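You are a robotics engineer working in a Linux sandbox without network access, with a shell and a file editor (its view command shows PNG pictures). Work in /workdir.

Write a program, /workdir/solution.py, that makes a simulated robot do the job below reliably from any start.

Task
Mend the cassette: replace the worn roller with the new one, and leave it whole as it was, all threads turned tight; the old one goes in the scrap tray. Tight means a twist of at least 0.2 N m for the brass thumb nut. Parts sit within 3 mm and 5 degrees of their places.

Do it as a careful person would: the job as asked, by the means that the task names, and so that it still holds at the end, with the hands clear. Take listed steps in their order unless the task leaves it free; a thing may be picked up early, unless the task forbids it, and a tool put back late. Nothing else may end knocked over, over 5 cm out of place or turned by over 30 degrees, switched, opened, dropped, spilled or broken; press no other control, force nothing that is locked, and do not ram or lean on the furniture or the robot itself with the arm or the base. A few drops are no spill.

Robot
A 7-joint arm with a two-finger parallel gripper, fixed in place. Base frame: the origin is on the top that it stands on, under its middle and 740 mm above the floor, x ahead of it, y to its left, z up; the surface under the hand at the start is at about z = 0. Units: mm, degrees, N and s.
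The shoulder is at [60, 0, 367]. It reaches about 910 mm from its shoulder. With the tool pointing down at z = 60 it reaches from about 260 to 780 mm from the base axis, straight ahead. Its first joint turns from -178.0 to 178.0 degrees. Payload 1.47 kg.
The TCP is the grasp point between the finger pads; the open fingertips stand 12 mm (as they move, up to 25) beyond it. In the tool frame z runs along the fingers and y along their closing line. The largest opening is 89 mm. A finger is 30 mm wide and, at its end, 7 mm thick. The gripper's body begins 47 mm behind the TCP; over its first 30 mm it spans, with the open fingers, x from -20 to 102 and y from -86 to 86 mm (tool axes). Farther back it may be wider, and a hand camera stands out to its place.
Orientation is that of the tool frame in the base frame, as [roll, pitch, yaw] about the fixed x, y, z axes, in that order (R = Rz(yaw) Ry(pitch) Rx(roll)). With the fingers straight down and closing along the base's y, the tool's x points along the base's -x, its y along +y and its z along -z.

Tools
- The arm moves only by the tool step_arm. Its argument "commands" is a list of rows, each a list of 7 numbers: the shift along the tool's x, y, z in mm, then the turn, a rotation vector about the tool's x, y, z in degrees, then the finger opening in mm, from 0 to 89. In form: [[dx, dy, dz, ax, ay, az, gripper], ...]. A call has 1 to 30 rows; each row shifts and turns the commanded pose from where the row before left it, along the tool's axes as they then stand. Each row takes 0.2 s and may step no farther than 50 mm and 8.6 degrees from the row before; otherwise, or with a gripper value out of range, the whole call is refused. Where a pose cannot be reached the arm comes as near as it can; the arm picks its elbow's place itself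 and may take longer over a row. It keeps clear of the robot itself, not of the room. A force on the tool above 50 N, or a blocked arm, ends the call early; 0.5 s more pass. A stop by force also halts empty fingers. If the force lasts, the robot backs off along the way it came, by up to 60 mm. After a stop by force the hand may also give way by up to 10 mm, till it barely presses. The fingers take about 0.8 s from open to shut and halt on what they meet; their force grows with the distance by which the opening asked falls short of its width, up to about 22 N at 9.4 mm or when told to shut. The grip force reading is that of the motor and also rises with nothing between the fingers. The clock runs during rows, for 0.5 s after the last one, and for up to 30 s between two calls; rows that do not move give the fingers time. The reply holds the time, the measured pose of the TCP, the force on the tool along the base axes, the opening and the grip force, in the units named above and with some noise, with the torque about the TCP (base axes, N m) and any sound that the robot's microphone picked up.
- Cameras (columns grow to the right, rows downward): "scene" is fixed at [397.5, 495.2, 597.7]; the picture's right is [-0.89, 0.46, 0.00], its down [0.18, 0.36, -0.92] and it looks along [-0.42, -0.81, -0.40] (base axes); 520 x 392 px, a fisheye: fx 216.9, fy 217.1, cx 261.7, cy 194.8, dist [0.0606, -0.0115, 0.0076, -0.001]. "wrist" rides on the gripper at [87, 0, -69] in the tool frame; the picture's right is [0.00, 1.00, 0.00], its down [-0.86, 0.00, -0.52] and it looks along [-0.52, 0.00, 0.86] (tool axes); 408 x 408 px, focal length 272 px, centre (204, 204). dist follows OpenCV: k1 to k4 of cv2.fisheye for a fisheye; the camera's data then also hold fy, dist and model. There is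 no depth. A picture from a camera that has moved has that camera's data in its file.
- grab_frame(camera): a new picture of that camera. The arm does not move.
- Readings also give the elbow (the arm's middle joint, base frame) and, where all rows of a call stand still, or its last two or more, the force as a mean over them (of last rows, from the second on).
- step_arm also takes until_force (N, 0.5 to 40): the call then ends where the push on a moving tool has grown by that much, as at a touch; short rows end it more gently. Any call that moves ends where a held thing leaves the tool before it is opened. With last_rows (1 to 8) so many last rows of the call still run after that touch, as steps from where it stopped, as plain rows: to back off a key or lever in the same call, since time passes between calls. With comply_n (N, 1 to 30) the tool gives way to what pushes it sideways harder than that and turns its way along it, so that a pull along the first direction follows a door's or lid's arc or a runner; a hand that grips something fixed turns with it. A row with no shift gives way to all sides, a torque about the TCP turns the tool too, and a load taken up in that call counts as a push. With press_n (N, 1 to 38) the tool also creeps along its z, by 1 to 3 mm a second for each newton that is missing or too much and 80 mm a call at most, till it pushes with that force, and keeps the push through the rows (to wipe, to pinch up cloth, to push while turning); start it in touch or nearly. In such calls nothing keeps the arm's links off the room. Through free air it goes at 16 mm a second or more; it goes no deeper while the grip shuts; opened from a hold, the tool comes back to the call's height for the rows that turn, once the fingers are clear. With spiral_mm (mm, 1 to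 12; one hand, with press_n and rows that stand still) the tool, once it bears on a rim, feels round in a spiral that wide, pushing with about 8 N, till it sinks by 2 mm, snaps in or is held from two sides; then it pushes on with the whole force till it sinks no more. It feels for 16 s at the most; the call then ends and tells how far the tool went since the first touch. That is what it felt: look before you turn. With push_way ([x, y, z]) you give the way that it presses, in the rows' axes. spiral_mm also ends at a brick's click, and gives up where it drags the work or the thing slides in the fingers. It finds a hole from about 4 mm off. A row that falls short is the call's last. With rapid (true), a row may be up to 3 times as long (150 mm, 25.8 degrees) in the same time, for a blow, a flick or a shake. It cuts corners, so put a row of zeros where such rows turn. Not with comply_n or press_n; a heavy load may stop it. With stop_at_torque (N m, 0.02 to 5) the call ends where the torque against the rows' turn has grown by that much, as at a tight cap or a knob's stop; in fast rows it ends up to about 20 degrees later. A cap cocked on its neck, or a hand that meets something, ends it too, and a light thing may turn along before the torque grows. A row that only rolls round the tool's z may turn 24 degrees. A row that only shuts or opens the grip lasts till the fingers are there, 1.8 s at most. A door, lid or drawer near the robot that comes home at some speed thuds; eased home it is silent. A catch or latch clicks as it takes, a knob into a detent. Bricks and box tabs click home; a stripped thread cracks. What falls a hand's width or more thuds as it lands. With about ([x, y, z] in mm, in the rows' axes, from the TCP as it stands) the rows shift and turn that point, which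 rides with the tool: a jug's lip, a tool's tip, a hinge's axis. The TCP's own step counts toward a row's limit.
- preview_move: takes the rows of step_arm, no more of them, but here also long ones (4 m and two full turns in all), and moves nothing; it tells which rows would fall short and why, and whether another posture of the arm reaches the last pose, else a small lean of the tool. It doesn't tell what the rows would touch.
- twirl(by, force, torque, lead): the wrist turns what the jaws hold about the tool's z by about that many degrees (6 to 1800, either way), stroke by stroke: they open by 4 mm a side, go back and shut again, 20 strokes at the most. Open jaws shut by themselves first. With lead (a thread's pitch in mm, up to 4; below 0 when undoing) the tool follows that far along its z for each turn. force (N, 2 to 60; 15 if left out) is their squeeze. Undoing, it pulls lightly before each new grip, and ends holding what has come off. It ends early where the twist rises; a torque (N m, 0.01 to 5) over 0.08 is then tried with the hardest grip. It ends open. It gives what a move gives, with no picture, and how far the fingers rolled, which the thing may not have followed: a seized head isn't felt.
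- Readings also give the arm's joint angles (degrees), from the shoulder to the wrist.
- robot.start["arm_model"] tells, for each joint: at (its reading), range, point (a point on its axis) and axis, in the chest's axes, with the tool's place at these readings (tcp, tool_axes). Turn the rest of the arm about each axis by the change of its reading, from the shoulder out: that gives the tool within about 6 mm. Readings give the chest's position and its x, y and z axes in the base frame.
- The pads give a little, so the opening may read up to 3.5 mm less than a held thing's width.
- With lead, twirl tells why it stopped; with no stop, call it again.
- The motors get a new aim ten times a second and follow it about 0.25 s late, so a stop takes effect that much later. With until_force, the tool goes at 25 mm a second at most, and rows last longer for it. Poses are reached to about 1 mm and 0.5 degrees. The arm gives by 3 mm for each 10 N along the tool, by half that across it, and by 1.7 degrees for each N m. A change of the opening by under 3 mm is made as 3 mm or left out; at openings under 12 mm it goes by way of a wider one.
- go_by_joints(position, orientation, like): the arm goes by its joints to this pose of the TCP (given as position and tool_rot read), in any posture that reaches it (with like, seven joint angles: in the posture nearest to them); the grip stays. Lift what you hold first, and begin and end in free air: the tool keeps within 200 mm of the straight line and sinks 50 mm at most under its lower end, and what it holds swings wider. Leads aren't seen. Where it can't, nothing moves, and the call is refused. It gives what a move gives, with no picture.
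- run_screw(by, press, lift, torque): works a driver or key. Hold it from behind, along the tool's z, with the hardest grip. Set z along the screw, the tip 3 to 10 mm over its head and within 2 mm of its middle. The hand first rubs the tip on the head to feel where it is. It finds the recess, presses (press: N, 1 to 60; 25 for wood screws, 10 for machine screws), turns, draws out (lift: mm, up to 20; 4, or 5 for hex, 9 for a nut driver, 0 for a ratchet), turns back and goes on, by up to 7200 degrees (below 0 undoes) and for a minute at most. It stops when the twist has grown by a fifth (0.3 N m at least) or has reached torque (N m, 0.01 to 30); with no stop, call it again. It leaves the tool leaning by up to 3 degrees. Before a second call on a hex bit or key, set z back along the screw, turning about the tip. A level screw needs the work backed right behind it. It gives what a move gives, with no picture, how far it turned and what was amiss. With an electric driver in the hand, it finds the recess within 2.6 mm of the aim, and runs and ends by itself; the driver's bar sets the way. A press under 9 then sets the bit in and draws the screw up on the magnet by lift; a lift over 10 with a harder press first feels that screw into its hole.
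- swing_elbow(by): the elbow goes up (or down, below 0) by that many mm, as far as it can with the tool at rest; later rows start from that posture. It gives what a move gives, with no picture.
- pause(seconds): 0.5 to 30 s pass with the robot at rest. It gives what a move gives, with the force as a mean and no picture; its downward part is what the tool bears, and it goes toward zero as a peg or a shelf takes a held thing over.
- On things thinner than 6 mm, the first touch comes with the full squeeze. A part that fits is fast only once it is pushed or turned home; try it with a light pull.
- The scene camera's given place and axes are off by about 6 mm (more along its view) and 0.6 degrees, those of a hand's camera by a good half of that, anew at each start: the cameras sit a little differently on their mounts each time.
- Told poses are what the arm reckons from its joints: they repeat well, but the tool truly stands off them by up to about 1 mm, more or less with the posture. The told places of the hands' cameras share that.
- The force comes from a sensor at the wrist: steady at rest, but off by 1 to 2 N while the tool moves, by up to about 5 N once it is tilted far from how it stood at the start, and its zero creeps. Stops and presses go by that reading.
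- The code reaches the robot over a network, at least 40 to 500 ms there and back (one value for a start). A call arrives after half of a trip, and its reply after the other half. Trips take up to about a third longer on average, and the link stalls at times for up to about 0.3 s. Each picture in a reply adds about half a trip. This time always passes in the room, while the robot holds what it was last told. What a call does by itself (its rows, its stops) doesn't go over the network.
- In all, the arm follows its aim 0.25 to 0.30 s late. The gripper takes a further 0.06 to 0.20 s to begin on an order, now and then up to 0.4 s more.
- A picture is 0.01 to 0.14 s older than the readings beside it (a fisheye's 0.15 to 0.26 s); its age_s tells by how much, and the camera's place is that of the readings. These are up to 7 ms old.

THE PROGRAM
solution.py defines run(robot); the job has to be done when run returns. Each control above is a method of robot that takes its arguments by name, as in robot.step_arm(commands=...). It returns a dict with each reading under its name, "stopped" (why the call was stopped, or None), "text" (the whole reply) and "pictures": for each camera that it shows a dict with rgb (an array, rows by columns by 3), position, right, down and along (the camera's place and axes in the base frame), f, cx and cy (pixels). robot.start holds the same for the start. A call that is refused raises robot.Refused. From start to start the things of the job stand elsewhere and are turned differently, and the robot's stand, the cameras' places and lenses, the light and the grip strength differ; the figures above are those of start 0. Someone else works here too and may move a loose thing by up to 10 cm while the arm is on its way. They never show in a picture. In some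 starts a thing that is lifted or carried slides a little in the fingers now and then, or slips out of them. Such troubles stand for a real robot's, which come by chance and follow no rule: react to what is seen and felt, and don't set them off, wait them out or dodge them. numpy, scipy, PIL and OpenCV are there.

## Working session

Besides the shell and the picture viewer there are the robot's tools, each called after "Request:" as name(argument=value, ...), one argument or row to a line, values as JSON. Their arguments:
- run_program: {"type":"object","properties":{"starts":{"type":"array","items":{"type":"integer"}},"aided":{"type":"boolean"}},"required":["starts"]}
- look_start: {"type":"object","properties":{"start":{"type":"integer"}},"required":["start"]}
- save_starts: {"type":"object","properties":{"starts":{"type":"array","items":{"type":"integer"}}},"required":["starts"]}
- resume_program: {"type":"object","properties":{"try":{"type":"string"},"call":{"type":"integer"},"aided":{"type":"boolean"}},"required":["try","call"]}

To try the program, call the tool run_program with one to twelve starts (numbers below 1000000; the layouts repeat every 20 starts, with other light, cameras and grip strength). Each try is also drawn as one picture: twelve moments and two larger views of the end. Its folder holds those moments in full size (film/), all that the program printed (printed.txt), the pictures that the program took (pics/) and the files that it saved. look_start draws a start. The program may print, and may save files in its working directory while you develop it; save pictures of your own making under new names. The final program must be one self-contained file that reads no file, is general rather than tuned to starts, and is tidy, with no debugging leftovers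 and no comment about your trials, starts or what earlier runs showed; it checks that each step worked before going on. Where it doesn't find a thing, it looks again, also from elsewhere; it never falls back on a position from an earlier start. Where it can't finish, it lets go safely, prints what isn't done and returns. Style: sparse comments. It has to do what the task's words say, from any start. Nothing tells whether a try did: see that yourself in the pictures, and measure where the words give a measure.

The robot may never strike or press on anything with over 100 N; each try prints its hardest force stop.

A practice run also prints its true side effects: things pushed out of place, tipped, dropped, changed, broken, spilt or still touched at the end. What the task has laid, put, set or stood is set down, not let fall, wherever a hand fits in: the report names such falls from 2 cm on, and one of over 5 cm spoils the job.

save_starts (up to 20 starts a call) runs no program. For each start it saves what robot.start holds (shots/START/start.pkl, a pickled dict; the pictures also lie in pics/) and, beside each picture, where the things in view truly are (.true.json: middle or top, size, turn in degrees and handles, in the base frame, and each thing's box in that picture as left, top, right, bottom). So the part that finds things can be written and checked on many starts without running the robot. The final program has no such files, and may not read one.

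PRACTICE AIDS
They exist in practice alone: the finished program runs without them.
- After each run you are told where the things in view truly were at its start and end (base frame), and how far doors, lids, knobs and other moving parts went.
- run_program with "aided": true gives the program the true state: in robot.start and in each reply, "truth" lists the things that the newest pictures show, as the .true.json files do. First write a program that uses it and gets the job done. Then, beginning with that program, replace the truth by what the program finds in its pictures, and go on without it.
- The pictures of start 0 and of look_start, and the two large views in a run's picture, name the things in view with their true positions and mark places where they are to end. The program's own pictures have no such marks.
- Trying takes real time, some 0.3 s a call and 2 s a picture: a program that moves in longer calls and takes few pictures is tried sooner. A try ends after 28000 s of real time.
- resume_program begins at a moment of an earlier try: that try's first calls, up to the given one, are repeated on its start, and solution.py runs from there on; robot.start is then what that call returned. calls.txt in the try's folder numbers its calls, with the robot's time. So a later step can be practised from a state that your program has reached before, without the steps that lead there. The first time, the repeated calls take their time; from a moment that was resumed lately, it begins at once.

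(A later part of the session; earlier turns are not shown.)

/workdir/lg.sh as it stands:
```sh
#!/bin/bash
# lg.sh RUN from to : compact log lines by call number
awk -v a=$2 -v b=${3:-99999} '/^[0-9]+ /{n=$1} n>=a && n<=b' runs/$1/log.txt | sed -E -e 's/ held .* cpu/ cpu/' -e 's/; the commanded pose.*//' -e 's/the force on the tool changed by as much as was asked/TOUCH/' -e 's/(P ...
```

```bash
cd /workdir && cat src/d_job.py | head -420
```

```text
SEARCH_Z, NEAR_Z, LOOK_Z, EMPTY_Z = 300.0, 200.0, 160.0, 122.0
OVER_CASSETTE, OVER_WALL, OVER_RIM, LANE_Y = 82.0, 60.0, 49.0, 95.0
HAND = np.array([(110, -25, -70), (110, 25, -70), (60, -50, -70), (60, 50, -70),
                 (0, -88, -60), (0, 88, -60), (-30, 0, -60), (0, 0, -250)])
NUDGES = [(0, 0), (-1.3, 0), (1.3, 0), (0, 1.3), (0, -1.3), (-1.5, 1.5), (1.5, -1.5), (-1.5, -1.5), (1.5, 1.5)]
PAD_CORNER, TAKING_LEAN, LEAVING_LEAN = (-15, 0, 25), 58.0, -26.0
STROKE, THREAD, THREAD_PITCH, TIGHT = 288.0, 6.0, 1.0, 0.2


def held_pose(x, z, pitch=0.0, roll=0.0):
    """A part's pose in the tool frame."""
    return pose((x, 0, z), (0, pitch, 0)) @ pose(turn=(180 + roll, 0, 0))


def leaning(place, lean):
    """The tool pose with the pads' far corner at the place and the camera's side raised by the lean."""
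    return place @ pose(turn=(0, -lean, 0)) @ FLIP @ inverse(pose(PAD_CORNER))


def finger_points(opening):
    """Points on the underside of the fingers and their links, in the tool frame."""
    pad, link = opening / 2, 40 + 0.3 * opening
    ys = np.arange(pad, link + 22, 3)
    zs = np.interp(ys, (pad + 8, pad + 12.5, pad + 13.5, min(pad + 25, link - 1), link, link + 22),
                   (SHUT_TIP, 10, -20, -28, -35, -45))
    return np.array([(x, side * y, z) for x in range(-15, 16, 6) for side in (-1, 1) for y, z in zip(ys, zs)])


def between_pads(kind, frame):
    """The shifts and the pitch that the pads leave to a part given in the tool frame."""
    along = frame[:3, kind.axis]
    pitch = np.degrees(np.arctan2(-along[2], along[0])) - (90 if kind is NUT else 0)
    return frame[0, 3], frame[2, 3], wrap(pitch + 20, 180) - 20


def fit_held(kind, view, tool, x, z, pitch):
    """A held part's shifts, pitch and roll, or None. One view hardly tells distance, so the part is
    first taken not to have moved, then to have slid along the fingers, and only then to be anywhere."""
    faces = [(180.0, UPTURNED)] * (kind is NUT) + [(0.0, kind.outlines + list(kind.marks))]
    guesses = [([(0, 0, 0)], (3, 1, 0, 0, 3 * (kind is BAR), 1), 3),
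               (grid(0, (-4, 4, 8), 0), (0, 1, 4, 0, 3, 1), 3),
               (grid((0, -5, 5), (-5, 0, 5, 10), (0, -10, 10)), (4, 1, 4, 0, 8, 1), 20)]
    best, best_met = None, 0.0
    for level, (changes, leeway, limit) in enumerate(guesses):
        for roll, outlines in faces:
            starts = [tool @ held_pose(*np.add((x, z, pitch), change)) for change in changes]
            frame, met = max((fit_outlines([view], outlines, start, leeway, (9, 6, 4, 2.5, 2)) for start in starts),
                             key=lambda fit: fit[1].sum())
            held = between_pads(kind, inverse(tool) @ frame)
            clear = met[1] > 0.8 if kind.body is TREAD else met.min() > 0.4 and met[:2].sum() > 1.4
            if clear and -1.3 * limit < held[0] - x < 0.7 * limit and met.mean() - 0.04 * level > best_met:
                turned = abs(held[2] - pitch) > (2.2 if kind is BAR else 8)
                best, best_met = (*held[:2], held[2] if turned else pitch, roll), met.mean() - 0.04 * level
                if met[1] > 0.9:
                    return best
    return best


class Job:
    def __init__(self, robot):
        self.robot, self.arm = robot, Arm(robot)
        self.camera = self.cassette = self.ground = self.held = self.slot = self.free_side = None
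        self.nuts, self.bars, self.parts, self.walked, self.places, self.twists = [], [], [], [], {}, {}
        self.worn, self.new, self.tray = Part('worn roller', WORN), Part('new roller', ROLLER), Part('tray', TRAY)

    @property
    def table(self):
        return self.cassette[2, 3]

    def local(self, frame):
        return apply(inverse(self.cassette), frame[:3, 3])

    def on_cassette(self, frame, margin=0.0):
        return (np.abs(self.local(frame)[:2]) < np.add(CASSETTE_HALF, margin)).all()

    def others(self, part):
        return [other for other in self.parts if other is not part and other.frame is not None]

    def filled_slots(self, part):
        filled = any(other.frame is self.worn.seat for other in self.others(part))
        return [slot for slot in SLOTS if filled or slot != self.slot]

    def room_at(self, frame):
        return self.ground.at(self.ground.room, frame[None, :3, 3])[0]

    # Looking

    def picture(self):
        return self.robot.grab_frame(camera='wrist')['pictures']['wrist']

    def look_from(self, tool):
        self.arm.grip(OPEN)
        self.travel(tool)
        return View(self.picture(), self.camera)

    def pictures_around(self):
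        pictures = []
        for angle in np.array([135, 45, -45, -135]) * (1 if self.arm.wrist_angle > 0 else -1):
            self.arm.roll_to(angle)
            pictures.append(self.picture())
        return pictures

    def look_around(self, place, z):
        self.arm.grip(OPEN)
        post = place if self.ground is None else self.ground.post_near(place)
        yaw = azimuth(post) - np.clip(self.arm.wrist_angle, -100, 100)
        self.travel(within_reach(flat(*post[:2, 3], z, yaw) @ FLIP))
        return [View(picture, self.camera) for picture in self.pictures_around()]

    def look_along(self, cassette, z):
        return [self.look_from(self.best_tool(cassette @ flat(x, 0, z), (90, -90))) for x in (-70, 70)]

    def survey(self):
        """Finds the cassette and calibrates the camera on it; gives the wide and the close views."""
        arm = self.arm
        arm.grip(OPEN)
        arm.go(within_reach(at_height(arm.aim, HIGH_Z)))
        pictures = self.pictures_around()
        self.camera = Camera(pictures)
        wide = [View(picture, self.camera) for picture in pictures]
        score, cassette = find_cassette(wide)
        bearings = sorted(range(-100, 101, 50), key=lambda bearing: abs(bearing - azimuth(arm.aim)))
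        while score < 0.6:
            if not bearings:
                raise Failed('the cassette was not found')
            wide += self.look_around(flat(*SHOULDER, bearings.pop(0)) @ pose((420, 0, 0)), HIGH_Z)
            score, cassette = find_cassette(wide)
        wide += self.look_around(cassette, HIGH_Z)
        cassette = find_cassette(wide)[1]
        close = []
        for z in (170, 200, 230):
            close += self.look_around(cassette, z) + self.look_along(cassette, z)
            self.cassette = calibrate(close, self.camera, cassette)
            if self.cassette is not None:
                self.cassette = calibrate(close, self.camera, at_height(self.cassette, self.touch_nut()))
            if self.cassette is not None:
                return wide, close
        raise Failed('the pins and studs of the cassette were not seen')

    def touch_nut(self):
        """The table's height, from a touch on a nut with shut fingers."""
        top = self.best_tool(self.cassette @ flat(0, BAR_Y, NUT_TOP + SHUT_TIP), (0, 180))
        self.arm.grip(0)
        self.travel(raised(top, 40))
        if not (self.arm.feel(raised(top, 6), 3) or self.arm.feel(raised(top, -20), 1)):
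            raise Failed('no nut was felt where it was seen')
        height = self.arm.pose[2, 3] - SHUT_TIP - NUT_TOP
        self.arm.go(raised(top, 40))
        return height

    def may_be(self, part, frame):
        """Whether the place is in reach, not inside a big thing and not that of a like part."""
        alike = [other for other in self.others(part) if other.kind.body is part.kind.body]
        return (apart(frame, pose(SHOULDER)) < 860 and self.room_at(frame) > -25
                and all(np.linalg.norm((frame - other.frame)[:3, 3]) > 12 for other in alike))

    def spot(self, part, views, near, radius=400):
        """The part's pose if it lies flat on the table."""
        return locate(part.kind, views, at_height(near, self.table), radius,
                      lambda frame: not self.on_cassette(frame) and self.may_be(part, frame))

    def sight(self, part, views, near):
        """The part's pose however it lies."""
        if part.kind is TRAY:
            return self.spot(part, views, near, 300)
        known = [other.body for other in self.others(part)]
        return locate_anyhow(part.kind, views, at_height(near, self.table), 150 + part.kind.half[0], known,
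                             cassette_solids(self.cassette, self.filled_slots(part)),
                             lambda frame: self.may_be(part, frame))

    def search(self, part, tried=()):
        """Looks for a part from higher up, first where it last was and then all round."""
        last = self.cassette if part.frame is None else part.frame
        posts = [self.cassette @ flat(x, y, 0) for x in (0, 220, -220, 440, -440) for y in (0, -180, 180, -360, 360)]
        posts = [post for post in posts if apart(post, self.ground.post_near(post)) < 130]
        for post in [last] + sorted(posts, key=lambda post: apart(post, last)):
            views = self.look_around(post, self.table + SEARCH_Z)
            for seek in (self.spot, self.sight):
                frame = seek(part, views, post)
                if frame is not None and all(apart(frame, other) > 30 for other in tried):
                    return frame
        raise Failed('the %s was not found' % part.name)

    def lies_flat(self, part):
        top = part.body[:, 2].max() - self.table
        return abs(top - 2 * part.kind.rest) < 2.5 and not self.on_cassette(part.frame)

    def find(self, part):
        """Updates the part's pose from close by and gives the last view, or None if it is not there."""
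        for _ in range(5):
            expected, frame = part.frame, None
            if self.lies_flat(part):
                z = self.table + (220 if part.kind is TRAY else LOOK_Z)
                views = [self.look_from(within_reach(at_height(self.plan_grip(part, expected)[0], z)))]
                frame = self.spot(part, views, expected, 150)
            if frame is None:
                views = self.look_around(expected, self.table + NEAR_Z)
                frame = self.sight(part, views, expected)
            if frame is None:
                return None
            part.frame = frame
            if apart(frame, expected) < (20 if len(views) == 1 else 60):
                return views[-1]
        return None

    # Moving

    def crowding(self, tool):
        """How near the hand comes to the big things and, where it is low, to the cassette."""
        if self.ground is None:
            return 0.0
        points = apply(tool, HAND)
        low = points[:, 2] < self.table + 105
        return (np.maximum(40 - self.ground.at(self.ground.room, points), 0).sum()
                + np.maximum(-self.ground.at(self.ground.from_cassette, points), 0)[low].sum() * 0.2)

    def inconvenience(self, tool):
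        wrist = abs(self.arm.wrist_angle_at(tool))
        turning = abs(wrap(yaw_of(tool) - yaw_of(self.arm.aim)))
        stretch = abs(np.hypot(*wrist_of(tool)[:2]) - 400)
        outward = max(flat(0, 0, 0, azimuth(tool))[:3, 0] @ tool[:3, 2], 0)
        return (0.03 * (wrist + turning) + 2 * max(wrist - 125, 0) + 0.2 * stretch + 120 * outward
                + self.crowding(tool))

    def best_tool(self, frame, turns, held=FLIP):
        """Of the tool poses that put a held part at the frame, turned so, the most convenient."""
        tools = [frame @ flat(0, 0, 0, turn) @ inverse(held) for turn in turns]
        return within_reach(min(tools, key=self.inconvenience), frame)

    def hang(self, tool):
        """How far the load reaches below the TCP."""
        return tool[2, 3] - apply(tool @ held_pose(*self.held), self.arm.load.kind.body)[:, 2].min()

    def clear_height(self, goal):
        """The least height for the way to the goal. Rollers pass low over the wall at their slot."""
        arm = self.arm
        if arm.load is None:
            return self.table + EMPTY_Z
        way = np.linspace(self.local(arm.aim), self.local(goal), 30)[:, :2]
        over = (np.abs(way) < np.add(CASSETTE_HALF, 30)).all(axis=1) & (np.abs(way[:, 0] - self.slot) > 12)
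        low = arm.load.kind.body is TREAD and not over.any()
        return self.table + (OVER_WALL if low else OVER_CASSETTE) + self.hang(arm.aim)

    def above(self, goal):
        return within_reach(at_height(goal, self.clear_height(goal)))

    def travel(self, goal):
        """Rises, crosses and sinks to the goal; past big things it goes by the cassette's line."""
        arm = self.arm
        height = max(arm.aim[2, 3], goal[2, 3], 0 if self.cassette is None else self.clear_height(goal))
        if apart(goal, arm.aim) > 6 or abs(wrap(yaw_of(goal) - yaw_of(arm.aim))) > 5:
            if height > arm.aim[2, 3] + 3:
                arm.go(within_reach(at_height(arm.aim, height)))
            if arm.load is None:
                arm.untwist()
            if height < SEARCH_Z - 20 and self.is_tight(goal):
                height = max(height, self.clear_height(self.cassette @ flat(-self.slot, 0, 0)))
                arm.go(within_reach(at_height(arm.aim, height)))
                for end in (arm.aim, goal):
                    if abs(self.local(end)[1]) > 60:
                        arm.go(within_reach(at_height(pose(-self.local(end)[1] * self.cassette[:3, 1]) @ end, height)))
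            if height > goal[2, 3] + 3:
                arm.go(within_reach(at_height(goal, height)))
        arm.go(goal)

    def is_tight(self, goal):
        """Whether the straight way takes the hand nearer to big things than it is at either end."""
        if self.ground is None:
            return False
        room = [self.ground.at(self.ground.room, apply(tool, HAND)).min()
                for tool in [self.arm.aim] + self.arm.path(goal, 20)]
        return min(room) < min(room[0], room[-1], 20) - 10

    def rise(self):
        """Goes up, keeping the pads in their planes."""
        aim = self.arm.aim
        way = aim[2, :3] * (1, 0, 1)
        self.arm.go(aim @ pose(way * max(self.clear_height(aim) - aim[2, 3], 0) / (way @ way)))

    # Picking up

    def heights(self, part, points):
        """The height of what is known to stand at these points, the part itself apart."""
        heights = self.table + cassette_height(apply(inverse(self.cassette), points), self.filled_slots(part))
        for other in self.others(part):
            if other.frame is not self.worn.seat:
                offsets = apply(inverse(flat(*other.frame[:3, 3], yaw_of(other.frame))), points)[:, :2]
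                heights = np.maximum(heights, other.body[:, 2].max() * (np.abs(offsets) < other.kind.half).all(axis=1))
        return heights

    def blockage(self, part, tool, opening):
        """How far above this pose the fingers would be held up, when open or as they close."""
        closed = min(opening, np.ptp(part.body @ tool[:3, 1]))
        points = apply(tool, np.vstack([finger_points(opening), finger_points(closed)]))
        return max((self.heights(part, points) - points[:, 2]).max(), 0.0)

    def plan_grip(self, part, frame, view=None):
        """The best tool pose and opening to take the part from above when it lies so."""
        kind = part.kind
        along = frame[:3, kind.axis]
        square = np.degrees(np.arctan2(along[1], along[0]))
        on_end, on_edge = abs(along[2]) > 0.96, kind is NUT and abs(along[2]) < 0.25
        headings = [square, square + 180]
        if on_end or on_edge:
            headings += list(yaw_of(self.cassette) + np.arange(0, 360, 15))
        options = []
        for heading in headings:
            for shift in (0, 21, -21, 35, -35, 60, -60) if kind is BAR else (0, 4, -4, 8, -8):
                middle = (frame if kind is BAR else flat(*frame[:3, 3], heading)) @ pose((shift, 0, 0))
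                tool = flat(*middle[:3, 3], heading) @ inverse(held_pose(0, kind.hold + 4 * on_edge))
                camera_down = between_pads(kind, inverse(tool) @ frame)[2] > 20
                cost = (25 * (shift != 0) + 0.5 * abs(shift) + 150 * camera_down + self.inconvenience(tool)
                        + 5 * abs(wrap(heading - square, 90)) * on_edge)
                for slack in (12, 5):
                    opening = np.ptp(part.body @ tool[:3, 1]) + slack
                    hindered = 200 * np.sqrt(self.blockage(part, tool, opening))
                    if view is not None and self.lies_flat(part):
                        feet = apply(tool, grid((-15, -5, 5, 15), (-1, 1), 0) * (1, opening / 2 + 4, 0))
                        feet[:, 2] = self.table + 4
                        hindered += 12 * sample(view.mask['thing'], view.project(feet)[None]).sum()
                    options.append((cost + hindered - 5 * slack, tool, opening))
        _, tool, opening = min(options, key=lambda option: option[0])
        return within_reach(tool, frame), opening

    def drag(self, part):
        """Draws the part under the shut fingertips to where there is room to grip it."""
        arm, body = self.arm, part.body

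        def cost(shift):
            climb = (self.heights(part, body + shift) - np.maximum(self.heights(part, body), body[:, 2].min())).max()
            left = self.blockage(part, *self.plan_grip(part, pose(shift) @ part.frame))
            return max(climb, 0) + left - 0.01 * self.room_at(pose(shift) @ part.frame) + 0.02 * np.linalg.norm(shift)

        if (np.abs(self.local(part.frame)) < (45, 22, 30)).all():
            shift = (self.cassette - part.frame)[:3, 3] * (1, 1, 0)
        else:
            ways = ring(1, 0, count=8) @ self.cassette[:3, :3].T
            shift = min((length * way for length in (12, 32) for way in ways), key=cost)
        top = flat(*part.frame[:2, 3], body[:, 2].max() + SHUT_TIP, yaw_of(self.cassette))
        offsets = grid(range(-12, 13, 3), range(-12, 13, 3), 0)
        tool = min((top @ flat(*offset, turn) @ FLIP for offset in offsets for turn in range(0, 360, 90)),
                   key=lambda tool: 60 * self.blockage(part, tool, 0) + 5 * apart(tool, top) + self.inconvenience(tool))
        arm.grip(0)
        self.travel(self.above(tool))
        if arm.feel(raised(tool, 10), 5, 5) or arm.feel(raised(tool, -8), 2, 3):
            stroke = shift @ arm.aim[:3, :3] * (1 + 3 / max(np.linalg.norm(shift), 3))
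            arm.run([[*stroke / 8, 0, 0, 0, 0]] * 8, press_n=4)
            arm.aim, part.frame = arm.pose, pose(shift) @ part.frame
        self.rise()

    def close_on(self, part, tool, opening):
        """Grips the part from above; False if something was in the way or the width is wrong."""
        arm, kind = self.arm, part.kind
        arm.grip(opening)
        self.travel(within_reach(at_height(tool, max(self.table + EMPTY_Z, tool[2, 3] + 30))))
        if arm.feel(raised(tool, 12), 5, 5) or arm.feel(tool, 2, 5):
            arm.go(raised(arm.aim, 1))
        if arm.aim[2, 3] - tool[2, 3] < min(kind.rest, 6):
            arm.grip(0)
            width = arm.reading['width']
            x, z, pitch = between_pads(kind, inverse(arm.pose) @ part.frame)
            if abs(width - kind.width) < 2.5:
                self.held = x, z, pitch, 0.0
                return True
            if abs(width - 2 * kind.rest) < 2.5:
                self.held = x, z, pitch * (kind is BAR), 90.0
                return True
            arm.grip(opening)
        self.rise()
        return False

    def lift(self, part):
        """Lifts the gripped part; lets it be and gives False if it is caught on something."""
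        arm, start = self.arm, self.arm.aim.copy()
        arm.load, arm.load_width = part, arm.reading['width']
        caught = self.on_cassette(part.frame, 30) and arm.feel(raised(start, part.kind.engage + 4), 3, 10)
        if caught:
            arm.feel(start)
            self.let_go()
        else:
            self.rise()
        return not caught

    def take_from_seat(self, part):
        if part.kind is NUT:
            return self.unscrew(part)
        tool = self.best_tool(raised(part.seat, part.kind.hold), (0, 180))
        return self.close_on(part, tool, part.kind.width + 12) and self.lift(part)

    def pick_up(self, part):
        """Takes the part from wherever it is. One that was lost over its seat may have fallen in."""
        felt, misses, tried = False, 0, []
        for _ in range(16):
            if part.frame is part.seat:
                if self.take_from_seat(part):
                    return
                part.frame, felt = part.seat.copy(), True
                continue
            view = self.find(part)
            if not felt and apart(part.frame, part.seat) < (45 if view is None else 4):
                part.frame = part.seat
                continue
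            if view is None:
                part.frame = self.search(part, tried)
                tried.append(part.frame)
                continue
            grip = self.plan_grip(part, part.frame, view)
            if misses == 2 or self.blockage(part, *grip) > (5, 12)[misses]:
                self.drag(part)
            elif self.close_on(part, *grip) and self.lift(part):
                return
            misses = (misses + 1) % 3
        raise Failed('the %s could not be picked up' % part.name)

    def held_well(self, part):
        off = np.subtract(self.held, (0, part.kind.hold, 0, 0))
        return (np.abs(off) < (*part.kind.play, 1)).all() and (part.kind is not BAR or off[1] > -3.5)
```

```bash
cd /workdir && cat src/d_job.py | tail -n +421
```

```text
    def measure_held(self, part):
        """Updates the part's place between the pads from a picture; False if it is not clear."""
        x, z, pitch, roll = self.held
        if roll == 90 or abs(pitch) > 25 or abs(x) > 20:
            return False
        view = View(self.picture(), self.camera, np.zeros_like(self.camera.fingers))
        held = fit_held(part.kind, view, self.arm.pose, x, z, pitch)
        self.held = held or self.held
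        return held is not None

    # Putting

    def let_go(self):
        self.arm.load = None
        self.arm.grip(self.arm.load_width + 11)
        self.rise()

    def lower(self, part, tool, floor):
        """Lowers the part until it rests on the floor and lets go; False if something is in the way."""
        arm = self.arm
        doubt = 7 if self.measure_held(part) else 20
        tool = at_height(tool, floor + self.hang(tool))
        touched = arm.feel(raised(tool, doubt + 8), 5) or arm.feel(at_height(tool, floor + 15))
        if not touched or arm.pose[2, 3] - tool[2, 3] > doubt:
            self.rise()
            return False
        rests = arm.pose @ held_pose(*self.held)
        part.frame = flat(*rests[:2, 3], floor + part.kind.rest, yaw_of(rests))
        self.let_go()
        return True

    def free_place(self, part, near, avoid=()):
        reserved = [Part(other.name, other.kind, frame) for other, frame in self.places.items() if other is not part]
        return self.ground.place_for(part.kind, near, self.others(part) + reserved + list(avoid))

    def room_to_lean(self, part):
        """The place on the mat with the most room for the hand to lean both ways along its x."""
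        area = grid(np.arange(-200, 151, 14), np.arange(-70, 71, 14), 0)
        weights = (100 / (10 + np.linalg.norm(area, axis=1))) ** 2

        def cost(place):
            points = apply(place, area)
            taken = 1 - self.ground.at(self.ground.bare, points) + (self.heights(part, points) > self.table + 1)
            taking, leaving = leaning(place, TAKING_LEAN), leaning(place, LEAVING_LEAN)
            wrist = pose(SHOULDER + wrist_of(taking))
            cramped = (max(370 - apart(wrist, pose(SHOULDER)), 0) + max(110 - self.room_at(wrist), 0)
                       + max(150 - self.room_at(place), 0) + self.crowding(taking) + self.crowding(leaving))
            used = sum(apart(place, before) < 50 for before in self.walked)
            return weights @ taken + cramped + 20 * used + 0.1 * apart(place, self.arm.aim)

        return min((flat(*SHOULDER[:2], self.table, bearing) @ flat(reach, 0, 0, turn) for reach in (420, 490, 560)
                    for bearing in range(-120, 121, 5) for turn in range(-90, 91, 30)), key=cost)

    def turn_over(self, nut):
        """Walks an upturned nut over its rim: twice it is taken leaning one way and left leaning the other."""
        arm, place = self.arm, self.room_to_lean(nut)
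        self.walked.append(place)
        tool = place @ inverse(held_pose(*self.held[:3]))
        self.travel(self.above(tool))
        if not self.lower(nut, tool, self.table):
            return False
        taking, leaving = leaning(place, TAKING_LEAN), leaning(place, LEAVING_LEAN)
        for _ in range(2):
            arm.feel(raised(leaning(place, 0), 9), 5, 6)
            arm.line(raised(taking, 9), 5)
            arm.feel(raised(taking, -5), 1, 3)
            arm.go(raised(arm.aim, 1.5))
            arm.grip(0)
            if not self.has_nut():
                break
            arm.load = nut
            arm.go(raised(taking, 25))
            arm.go(raised(leaving, 30))
            arm.feel(raised(leaving, 5), 1, 3)
            arm.load = None
            arm.grip(NUT.width + 7)
            arm.go(raised(arm.aim, 6))
        self.let_go()
        return True

    def park(self, part):
        """Sets the part down on bare mat. One that is held askew is tipped so that it falls flat."""
        blocked = [copy(part)] if self.held[1] < part.kind.hold - 2.5 else []
        for _ in range(4):
            self.places[part] = self.free_place(part, self.places.get(part, self.arm.aim), blocked)
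            self.measure_held(part)
            x, z, pitch, roll = self.held
            if roll == 180 and self.turn_over(part):
                return False
            turns = (0, 180) if part.kind is BAR else range(0, 360, 30)
            tool = self.best_tool(self.places[part], turns, held_pose(x, z, np.clip(pitch, -38, 15), min(roll, 35)))
            self.travel(self.above(tool))
            if self.lower(part, tool, self.table):
                return True
            blocked.append(Part(part.name, part.kind, self.places[part]))
        raise Failed('the %s could not be put down' % part.name)

    def insert(self, part):
        """Lowers the held part into its seat, feeling round if it is blocked; True once it is in."""
        arm, kind = self.arm, part.kind
        if kind is NUT:
            self.measure_held(part)
        if not self.held_well(part):
            return False
        tool = self.best_tool(part.seat, range(0, 360, 30) if kind is NUT else (0, 180), held_pose(*self.held))
        seat = flat(*part.seat[:2, 3], part.seat[2, 3] + THREAD * (kind is NUT), yaw_of(tool))
        aside = self.local(arm.aim)[1]
        gate = pose(np.copysign(LANE_Y, aside) * self.cassette[:3, 1]) @ tool
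        if kind is ROLLER and abs(aside) > LANE_Y - 10 and self.crowding(self.above(gate)) < 40 and not self.is_tight(gate):
            self.travel(self.above(gate))
        self.travel(self.above(tool))
        for dx, dy in NUDGES:
            if not (self.measure_held(part) and self.held_well(part)):
                break
            trial = seat @ pose((dx, dy, 0)) @ inverse(held_pose(*self.held))
            arm.go(raised(trial, kind.engage + 4))
            arm.feel(raised(trial, -3), 1.2, 4)
            if arm.pose[2, 3] - trial[2, 3] < 2.5:
                part.frame = part.seat
                return True
            arm.go(at_height(arm.aim, trial[2, 3] + kind.engage + 4))
        self.rise()
        return False

    def seat(self, part):
        done = self.insert(part)
        if done:
            self.let_go()
        return done

    def lay_in_tray(self, roller):
        """Takes the roller round by the cassette's free side and sets it down in the tray."""
        arm = self.arm
        self.measure_held(roller)
        x, z, _, _ = self.held
        tool = self.best_tool(self.tray.frame, range(0, 360, 90), held_pose(x, z))
        for frame in (arm.aim, tool):
            shift = self.free_side * LANE_Y - self.local(frame)[1]
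            lane = pose(shift * self.cassette[:3, 1]) @ frame
            if shift * self.free_side > 0 and self.room_at(lane) > 70:
                self.travel(self.above(lane))
        if apart(tool, arm.aim) > 150:
            self.travel(self.above(tool))
        arm.go(at_height(tool, self.table + OVER_RIM + self.hang(tool)))
        return self.lower(roller, tool, self.table + TRAY_FLOOR)

    def attempt(self, part, put):
        """Picks the part up and puts it; False if it had to be parked instead or slipped out."""
        arm = self.arm
        try:
            self.pick_up(part)
            if put(part):
                return True
            if arm.load is not None:
                self.park(part)
        except Dropped:
            part.frame = raised(arm.pose @ held_pose(*self.held), 10)
            self.let_go()
        return False

    def bring(self, part, put):
        if not any(self.attempt(part, put) for _ in range(12)):
            raise Failed('the %s could not be brought to its place' % part.name)

    # Threads

    def centre_on(self, nut, height):
        """Sets the open fingers round the nut on its stud; False if something is in the way."""
        self.arm.grip(NUT.width + 11)
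        self.arm.raise_elbow()
        tool = flat(*nut.seat[:2, 3], nut.seat[2, 3] + height + NUT.hold, yaw_of(self.arm.aim)) @ FLIP
        return not self.arm.feel(tool, 2, 6)

    def has_nut(self):
        return abs(self.arm.reading['width'] - NUT.width) < 3

    def unscrew(self, nut):
        """Undoes the nut, with a light pull after each stroke, and lifts it off; False if it is not there."""
        arm, height = self.arm, 0.0
        arm.grip(NUT.width + 11)
        self.travel(self.above(self.best_tool(nut.seat, range(0, 360, 30))))
        for _ in range(16):
            if not self.centre_on(nut, height):
                break
            unloaded = arm.force[2]
            arm.run(arm.roll_rows(STROKE / 2 - arm.wrist_angle) + arm.grip_rows(0))
            if self.has_nut():
                arm.run(arm.roll_rows(-STROKE) + arm.shift_rows(-3.2) + arm.shift_rows(0, 2))
            if not self.has_nut():
                break
            height = min(height + THREAD_PITCH * STROKE / 360, THREAD + 0.4)
            self.held = (0.0, NUT.hold + height - THREAD, 0.0, 0.0)
            if arm.force[2] - unloaded > -3.5:
                if self.lift(nut):
                    return True
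            else:
                arm.run(arm.shift_rows(arm.aim[2, 3] - nut.seat[2, 3] - NUT.hold - height) + arm.grip_rows(NUT.width + 11))
        arm.grip(NUT.width + 11)
        self.rise()
        return False

    def screw_on(self, nut):
        """Starts the held nut on its stud, runs it down and tightens it; False if it does not run true."""
        arm, height, tries = self.arm, THREAD, 0
        if not self.insert(nut):
            return False
        arm.load, self.twists[nut] = None, 0.0
        for _ in range(16):
            self.centre_on(nut, height)
            arm.roll_to(-STROKE / 2)
            stopped = arm.run(arm.grip_rows(0) + arm.shift_rows(1.0) + arm.roll_rows(STROKE, 12), stop_at_torque=0.1)
            if not self.has_nut():
                raise Dropped()
            height = max(height - THREAD_PITCH * STROKE / 360, 0.0)
            if stopped:
                self.twists[nut] = max(self.twists[nut], self.tighten(nut, height))
                tries += 1
            if self.twists[nut] > TIGHT + 0.04:
                break
        self.let_go()
        if tries and height < 2:
            return True
        self.pick_up(nut)
        return False

    def tighten(self, nut, height):
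        """Turns in small steps and gives the greatest twist; it comes in waves as the pads creep."""
        arm = self.arm
        self.centre_on(nut, height)
        arm.roll_to(np.clip(arm.wrist_angle, -100, 60))
        unloaded, peak = arm.reading['moment'][2], 0.0
        arm.grip(0)
        for _ in range(36):
            arm.run(arm.roll_rows(2))
            peak = max(peak, arm.reading['moment'][2] - unloaded)
            if peak > TIGHT + 0.08:
                break
        return peak

    # The steps

    def look_over(self):
        wide, close = self.survey()
        cassette = self.cassette
        self.ground = Ground(wide, cassette)
        self.slot = worn_slot(close, cassette)
        if self.slot is None:
            raise Failed('no roller looks worn')
        self.free_side = max((1, -1), key=lambda side: self.room_at(cassette @ flat(0, side * 130, 0)))
        for y in (self.free_side * BAR_Y, -self.free_side * BAR_Y):
            self.nuts.append(Part('thumb nut', NUT, seat=cassette @ flat(0, y, NUT_TOP - NUT.rest)))
            self.bars.append(Part('keeper bar', BAR, seat=cassette @ flat(0, y, BAR_TOP - BAR.rest)))
        self.worn.seat = self.new.seat = cassette @ flat(self.slot, 0, AXLE_Z, 90)
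        self.parts = self.nuts + self.bars + [self.worn]
        for part in self.parts:
            part.frame = part.seat
        for part in (self.new, self.tray):
            part.frame = self.spot(part, wide, cassette, 550)
            if part.frame is None:
                part.frame = self.search(part)
            self.parts.append(part)
        for part in self.nuts + self.bars[::-1]:
            self.places[part] = self.free_place(part, cassette @ flat(0, self.free_side * BAR_Y, 0))

    def take_off(self, parts):
        for part in parts:
            self.bring(part, self.park)

    def put_on(self, parts, put):
        for part in parts[::-1]:
            self.bring(part, put)
            self.places.pop(part, None)

    def tray_is_filled(self):
        for _ in range(3):
            view = self.find(self.tray)
            if view is not None:
                inside = Plan(at_height(self.tray.frame, self.table + TRAY_FLOOR + ROLLER_RADIUS), 46, 2.0)
                return inside.share([view], 'plain')[0].mean() > 0.1
            self.tray.frame = self.search(self.tray)
        raise Failed('the tray was not found')

    def scrap(self):
        for _ in range(8):
            if self.tray_is_filled() and self.worn.frame is not self.worn.seat:
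                self.parts.remove(self.worn)
                return
            self.attempt(self.worn, self.lay_in_tray)
        raise Failed('the worn roller could not be brought to the tray')

    def inspect(self):
        views = self.look_along(self.cassette, NEAR_Z)
        if min(self.twists.values()) < TIGHT:
            raise Failed('a thumb nut took a twist of only %.2f N m' % min(self.twists.values()))
        if not all(any(find_hole(view, self.cassette @ pose(mark), 3) is not None for view in views) for mark in MARKS):
            raise Failed('a bar or nut does not look seated')
        if worn_slot(views, self.cassette) is not None:
            raise Failed('the rollers do not look alike')

    def steps(self):
        return [('find the parts', self.look_over),
                ('take off the thumb nuts', lambda: self.take_off(self.nuts)),
                ('take off the keeper bars', lambda: self.take_off(self.bars)),
                ('put the worn roller in the tray', self.scrap),
                ('put in the new roller', lambda: self.put_on([self.new], self.seat)),
                ('put back the keeper bars', lambda: self.put_on(self.bars, self.seat)),
                ('screw on the thumb nuts', lambda: self.put_on(self.nuts, self.screw_on)),
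                ('check the cassette', self.inspect)]

    def withdraw(self):
        """Puts down what is still held, on bare mat or else right there, and takes the hand clear."""
        arm = self.arm
        with suppress(Failed, Dropped, self.robot.Refused):
            if arm.load is not None:
                self.park(arm.load)
        with suppress(Dropped):
            if arm.load is not None:
                arm.feel(at_height(arm.aim, self.table), 4)
        arm.load = None
        arm.grip(max(arm.opening, min(arm.reading['width'] + 11, OPEN)))
        arm.line(within_reach(at_height(arm.aim, max(arm.aim[2, 3], NEAR_Z))), 25)


def run(robot):
    job = Job(robot)
    steps = job.steps()
    try:
        while steps:
            steps[0][1]()
            steps.pop(0)
        print('Done. Twists: %.2f and %.2f N m.' % tuple(job.twists.values()))
    except (Failed, robot.Refused) as error:
        print('Stopped: %s. Not done: %s.' % (error, '; '.join(name for name, _ in steps)))
    job.withdraw()
```

```bash
cd /workdir && ./lg.sh 026_start218 120 186 | cut -c1-230; ls runs/026_start218; cat runs/026_start218/printed.txt | head
```

```text
120 t273 grip<let_go 1 [360.0, 311.9, 105.6] [-180.0, 0.0, -150.3] F [0.1, 0.18, -0.2] M 0.0 w 38.1 0.1 j [12, 21, 31, 135, -24, 27, -145] 
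121 t274 go<rise<let_go 1 [360.4, 312.0, 122.5] [-180.0, 0.1, -150.3] F [0.0, 0.6, -0.4] M -0.02 w 38.1 0.1 j [10, 18, 33, 136, -21, 29, -148] 
  ## attempt (thumb nut) -> False cpu 0.1
122 t276 grip<look_around<find 1 [360.0, 311.3, 122.3] [-180.0, 0.0, -150.3] F [0.09, 0.29, -0.37] M -0.01 w 88.9 0.0 j [10, 18, 33, 136, -21, 29, -148] 
123 t277 go<travel<look_around<find 2 [360.1, 312.2, 201.1] [-180.0, 0.2, -150.3] F [0.3, 0.5, 0.2] M -0.01 w 88.9 0.1 j [4, 5, 41, 134, -5, 41, -159] 
124 t279 untwist<travel<look_around<find 0 [360.4, 312.2, 201.0] [-180.0, 0.1, -150.3] F [0.1, 0.4, -0.1] M -0.01 w 88.9 0.1 j [42, 4, 3, 134, 0, 41, -163] 
125 t282 go<travel<look_around<find 10 [360.4, 244.8, 201.0] [179.9, 0.0, 138.9] F [-0.1, 0.2, -0.5] M -0.01 w 88.9 0.0 j [38, -3, 1, 144, 0, 39, -99] 
  ## sight (thumb nut) -> <[360.4 312.   70.9] y0.0> cpu 0.7
SIGHT 133 thumb nut truth [([-1.0, -32.0, 69.0], 142, 0)] err [0.4, -0.0, 0.9]
134 t294 grip<unscrew 1 [360.5, 245.1, 201.0] [-179.9, 0.2, -96.1] F [0.06, 0.03, 0.12] M 0.0 w 38.5 0.1 j [26, -3, 13, 144, 1, 39, 134] 
135 t296 go<travel<unscrew 5 [360.5, 312.0, 201.3] [-180.0, 0.0, -59.6] F [0.2, 0.2, 0.0] M -0.01 w 38.5 0.0 j [29, 4, 16, 134, -1, 41, 107] 
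136 t297 go<travel<unscrew 2 [360.6, 312.1, 123.2] [179.9, 0.1, -59.8] F [0.1, 0.4, 0.0] M 0.0 w 38.5 0.1 j [36, 15, 9, 136, -5, 28, 109] 
137 t302 feel<centre_on<unscrew 19 [360.3, 311.9, 86.2] [179.9, 0.1, -59.8] F [-0.1, 0.1, 0.0] M 0.0 w 38.5 0.1 j [37, 21, 7, 136, -7, 22, 111] 
138 t304 unscrew 3 [360.5, 311.9, 86.3] [179.8, 0.2, -93.1] F [-0.6, 0.0, 0.0] M -0.02 w 27.3 24.0 j [44, 21, 1, 136, 0, 22, 139] 
139 t308 unscrew 15 [360.3, 312.0, 89.8] [179.9, 0.2, -165.0] F [0.07, 0.86, -2.38] M -0.01 w 27.3 24.1 j [-11, 36, 53, 132, -54, 36, -110] 
140 t310 feel<lift<unscrew 4 [360.4, 311.9, 99.6] [179.9, 0.2, -165.0] F [0.1, 0.3, -0.4] M -0.01 w 27.3 23.8 j [-12, 35, 55, 133, -52, 37, -112] 
141 t311 go<rise<lift<unscrew 1 [360.1, 311.8, 104.5] [179.9, 0.2, -165.0] F [0.0, 0.2, -0.5] M 0.0 w 27.3 23.4 j [-13, 34, 56, 133, -51, 37, -112] 
  ## lift (thumb nut) -> True cpu 0.0
  ## unscrew (thumb nut) -> True cpu 0.0
  ## free_place (thumb nut) -> <[425.6 155.    6.6] y0.0> cpu 0.0
142 PIC measure_held<park
  ## measure_held (thumb nut) -> True cpu 0.0
143 t318 go<travel<park 30 [416.7, 177.8, 105.1] [-180.0, 0.0, -23.4] F [-0.2, 0.4, -0.6] M -0.01 w 27.3 23.7 j [7, 14, 17, 143, -11, 22, 58] 
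144 t320 go<travel<park 5 [425.0, 155.4, 103.4] [179.8, -0.2, -60.2] F [-0.1, 0.6, -0.5] M -0.01 w 27.3 24.0 j [12, 14, 9, 144, -6, 22, 88] 
145 PIC measure_held<lower<park
  ## measure_held (thumb nut) -> True cpu 0.0
146 t324 feel<lower<park 14 [426.2, 154.6, 36.7] [179.8, -0.2, -60.1] F [0.0, 0.1, -0.5] M -0.01 w 27.3 24.3 j [14, 27, 6, 141, -14, 12, 94] 
147 t328 feel<lower<park 15 [426.1, 155.0, 25.2] [179.8, -0.2, -60.1] F [-0.2, 0.4, 0.5] M 0.01 w 27.3 24.1 j [15, 29, 4, 140, -14, 10, 94] stopped in row 10: TOUCH
148 t329 grip<let_go<lower<park 1 [426.1, 155.0, 25.1] [179.8, -0.1, -60.1] F [-0.04, 0.22, 0.12] M 0.0 w 38.1 0.1 j [15, 29, 4, 140, -14, 10, 94] 
149 t330 go<rise<let_go<lower<park 3 [425.4, 155.2, 123.0] [179.9, -0.2, -60.1] F [0.3, 0.7, 0.3] M -0.02 w 38.1 0.1 j [9, 10, 12, 144, -5, 25, 87] 
  ## lower (thumb nut) -> True cpu 0.0
  ## attempt (thumb nut) -> True cpu 0.9
150 t332 grip<close_on 1 [425.6, 155.2, 122.6] [179.8, -0.2, -60.1] F [0.06, 0.32, -0.17] M -0.02 w 30.1 0.0 j [9, 10, 12, 144, -5, 25, 87] 
151 t335 go<travel<close_on 9 [360.5, 248.0, 122.8] [-180.0, -0.2, -0.1] F [0.0, 0.2, -0.1] M -0.01 w 30.1 0.1 j [12, 10, 25, 145, -10, 25, 47] 
152 t337 feel<close_on 7 [360.5, 247.4, 89.3] [-179.9, -0.2, -0.2] F [0.0, 0.4, -0.1] M 0.0 w 30.1 0.1 j [15, 16, 20, 145, -17, 19, 52] 
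153 t339 feel<close_on 6 [360.9, 247.8, 77.3] [-179.9, -0.2, -0.3] F [0.2, 0.0, 0.3] M 0.0 w 30.1 0.0 j [17, 19, 18, 144, -20, 17, 54] 
154 t340 grip<close_on 1 [360.9, 247.4, 77.4] [-179.9, -0.2, -0.2] F [0.13, 0.0, 0.23] M -0.02 w 17.8 23.8 j [17, 19, 18, 144, -20, 17, 54] 
  ## close_on (keeper bar) -> True cpu 0.0
155 t343 feel<lift 9 [360.3, 247.9, 101.6] [-179.9, -0.2, -0.3] F [-0.1, 0.3, -1.3] M -0.01 w 17.8 23.8 j [14, 14, 22, 145, -15, 21, 51] 
156 t344 go<rise<lift 1 [360.5, 247.6, 110.0] [-179.9, -0.2, -0.3] F [-0.1, 0.3, -1.5] M 0.0 w 17.8 23.8 j [13, 12, 23, 145, -13, 22, 49] 
  ## lift (keeper bar) -> True cpu 0.0
  ## free_place (keeper bar) -> <[400.6  50.    4.6] y0.0> cpu 0.0
157 PIC measure_held<park
  ## measure_held (keeper bar) -> True cpu 0.0
158 t348 go<travel<park 9 [400.5, 49.6, 110.0] [-179.9, -0.2, -0.3] F [0.0, 0.4, -1.4] M 0.0 w 17.8 23.8 j [-7, 5, 15, 155, -4, 19, 11] 
159 PIC measure_held<lower<park
  ## measure_held (keeper bar) -> True cpu 0.0
160 t352 feel<lower<park 14 [401.6, 49.4, 43.0] [-179.9, -0.2, 0.2] F [0.0, 0.2, -1.3] M 0.0 w 17.8 23.7 j [-2, 21, 6, 152, -19, 6, 22] 
161 t356 feel<lower<park 19 [401.1, 50.4, 27.4] [-179.9, -0.2, 0.2] F [0.3, 0.1, -0.4] M 0.0 w 17.8 23.4 j [0, 25, 3, 151, -21, 3, 24] stopped in row 14: TOUCH
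162 t357 grip<let_go<lower<park 1 [401.0, 50.4, 27.3] [-180.0, -0.2, 0.2] F [0.12, 0.23, -0.39] M 0.0 w 28.7 0.0 j [0, 25, 3, 151, -21, 3, 24] 
163 t359 go<rise<let_go<lower<park 3 [401.0, 50.1, 122.1] [-180.0, -0.3, 0.2] F [-0.1, 0.3, -0.1] M 0.0 w 28.7 0.0 j [-13, 3, 20, 155, -2, 21, 10] 
  ## lower (keeper bar) -> True cpu 0.0
  ## attempt (keeper bar) -> True cpu 0.1
164 t360 grip<close_on 1 [401.1, 50.1, 122.1] [-180.0, -0.2, 0.2] F [-0.16, 0.26, -0.16] M 0.0 w 28.7 0.1 j [-13, 3, 20, 155, -2, 21, 10] 
165 t362 go<travel<close_on 7 [359.6, 312.1, 123.1] [179.9, -0.2, 0.2] F [0.0, 0.0, 0.0] M 0.0 w 28.7 0.0 j [16, 17, 28, 136, -17, 29, 58] 
166 t364 feel<close_on 7 [360.6, 311.9, 89.3] [180.0, -0.1, 0.1] F [-0.1, 0.1, -0.1] M 0.0 w 28.7 0.0 j [19, 23, 24, 135, -22, 24, 62] 
167 t366 feel<close_on 6 [361.5, 311.7, 77.3] [180.0, -0.1, 0.1] F [-0.1, 0.2, -0.1] M 0.0 w 28.7 0.0 j [20, 25, 22, 135, -24, 23, 63] 
168 t368 grip<close_on 1 [360.7, 311.6, 77.7] [-179.9, -0.1, 0.1] F [0.07, 0.23, -0.21] M -0.04 w 17.8 23.6 j [20, 25, 22, 135, -24, 22, 63] 
  ## close_on (keeper bar) -> True cpu 0.0
169 t371 feel<lift 9 [361.0, 311.2, 101.6] [-180.0, -0.1, 0.1] F [0.0, 0.4, -1.2] M -0.01 w 17.8 24.3 j [18, 21, 25, 136, -20, 26, 60] 
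170 t372 go<rise<lift 1 [361.4, 311.3, 109.6] [-180.0, -0.1, 0.1] F [0.1, 0.1, -1.3] M 0.01 w 17.8 23.7 j [17, 19, 26, 136, -19, 27, 59] 
  ## lift (keeper bar) -> True cpu 0.0
  ## free_place (keeper bar) -> <[385.6 100.    4.6] y0.0> cpu 0.0
171 PIC measure_held<park
  ## measure_held (keeper bar) -> True cpu 0.0
172 t375 go<travel<park 9 [386.1, 99.3, 109.3] [-180.0, -0.2, 0.1] F [0.0, 0.4, -1.4] M 0.0 w 17.8 23.9 j [-7, 5, 22, 155, -6, 19, 21] 
173 PIC measure_held<lower<park
  ## measure_held (keeper bar) -> True cpu 0.0
174 t380 feel<lower<park 14 [386.5, 100.0, 42.9] [-180.0, -0.1, 0.1] F [-0.1, 0.2, -1.3] M 0.01 w 17.8 23.7 j [1, 21, 9, 152, -28, 7, 38] 
175 t383 feel<lower<park 19 [386.6, 100.0, 27.5] [-180.0, -0.1, 0.1] F [-0.5, -0.4, 1.5] M 0.02 w 17.8 23.8 j [5, 25, 5, 151, -29, 4, 39] stopped in row 13: TOUCH
176 t384 grip<let_go<lower<park 1 [386.6, 100.0, 27.4] [-180.0, -0.1, 0.1] F [-0.11, 0.12, 0.0] M 0.0 w 28.7 0.1 j [5, 25, 5, 151, -29, 4, 39] 
177 t386 go<rise<let_go<lower<park 3 [386.4, 100.1, 122.8] [-180.0, -0.2, 0.1] F [0.2, 0.2, -0.1] M 0.0 w 28.7 0.1 j [-12, 2, 29, 155, -3, 21, 19] 
  ## lower (keeper bar) -> True cpu 0.0
  ## attempt (keeper bar) -> True cpu 0.1
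178 t388 grip<look_from<find<tray_is_filled<scrap 1 [386.7, 100.1, 122.5] [-180.0, -0.1, 0.1] F [0.01, 0.17, -0.21] M 0.0 w 88.9 0.0 j [-12, 2, 29, 155, -3, 21, 19] 
179 t389 go<travel<look_from<find<tray_is_filled<scrap 3 [386.6, 100.0, 220.8] [-180.0, -0.3, 0.1] F [-0.1, 0.2, -0.4] M 0.0 w 88.9 0.0 j [-9, -17, 27, 151, 11, 43, 8] 
180 t391 untwist<travel<look_from<find<tray_is_filled<scrap 0 [386.4, 100.4, 220.6] [-180.0, -0.6, 0.1] F [0.1, 0.1, -0.2] M 0.0 w 88.9 0.1 j [16, -15, 1, 152, 0, 42, 16] 
181 t394 go<travel<look_from<find<tray_is_filled<scrap 9 [57.9, 258.5, 222.3] [-180.0, -0.2, 0.1] F [0.1, 0.1, -0.4] M 0.0 w 88.9 0.0 j [54, -43, 39, 164, 31, 55, 66] 
182 PIC look_from<find<tray_is_filled<scrap
  ## spot (tray) -> None cpu 0.0
183 t396 raise_elbow<untwist<travel<look_around<find<tray_is_filled<scrap 0 [57.9, 259.4, 222.9] [179.9, 0.3, 0.1] F [-0.1, 0.3, -0.2] M 0.0 w 88.9 0.1 j [81, -35, 9, 166, 7, 49, 84] 
184 t398 go<travel<look_around<find<tray_is_filled<scrap 7 [-95.2, 356.2, 223.6] [-179.7, 0.3, 47.5] F [0.1, 0.4, -0.2] M 0.0 w 88.9 0.1 j [95, -6, 18, 142, 3, 43, 63] 
185 t399 go<travel<look_around<find<tray_is_filled<scrap 1 [-94.2, 354.4, 201.7] [-179.6, 0.2, 47.4] F [-0.1, 0.1, 0.2] M -0.01 w 88.9 0.1 j [94, -4, 18, 144, 2, 39, 63] 
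calls.pkl
calls.txt
film
film.png
log.txt
pics
printed.txt
sights.pkl
solution.py
Stopped: the arm could not get where it had to. Not done: put the worn roller in the tray; put in the new roller; put back the keeper bars; screw on the thumb nuts; check the cassette.
```

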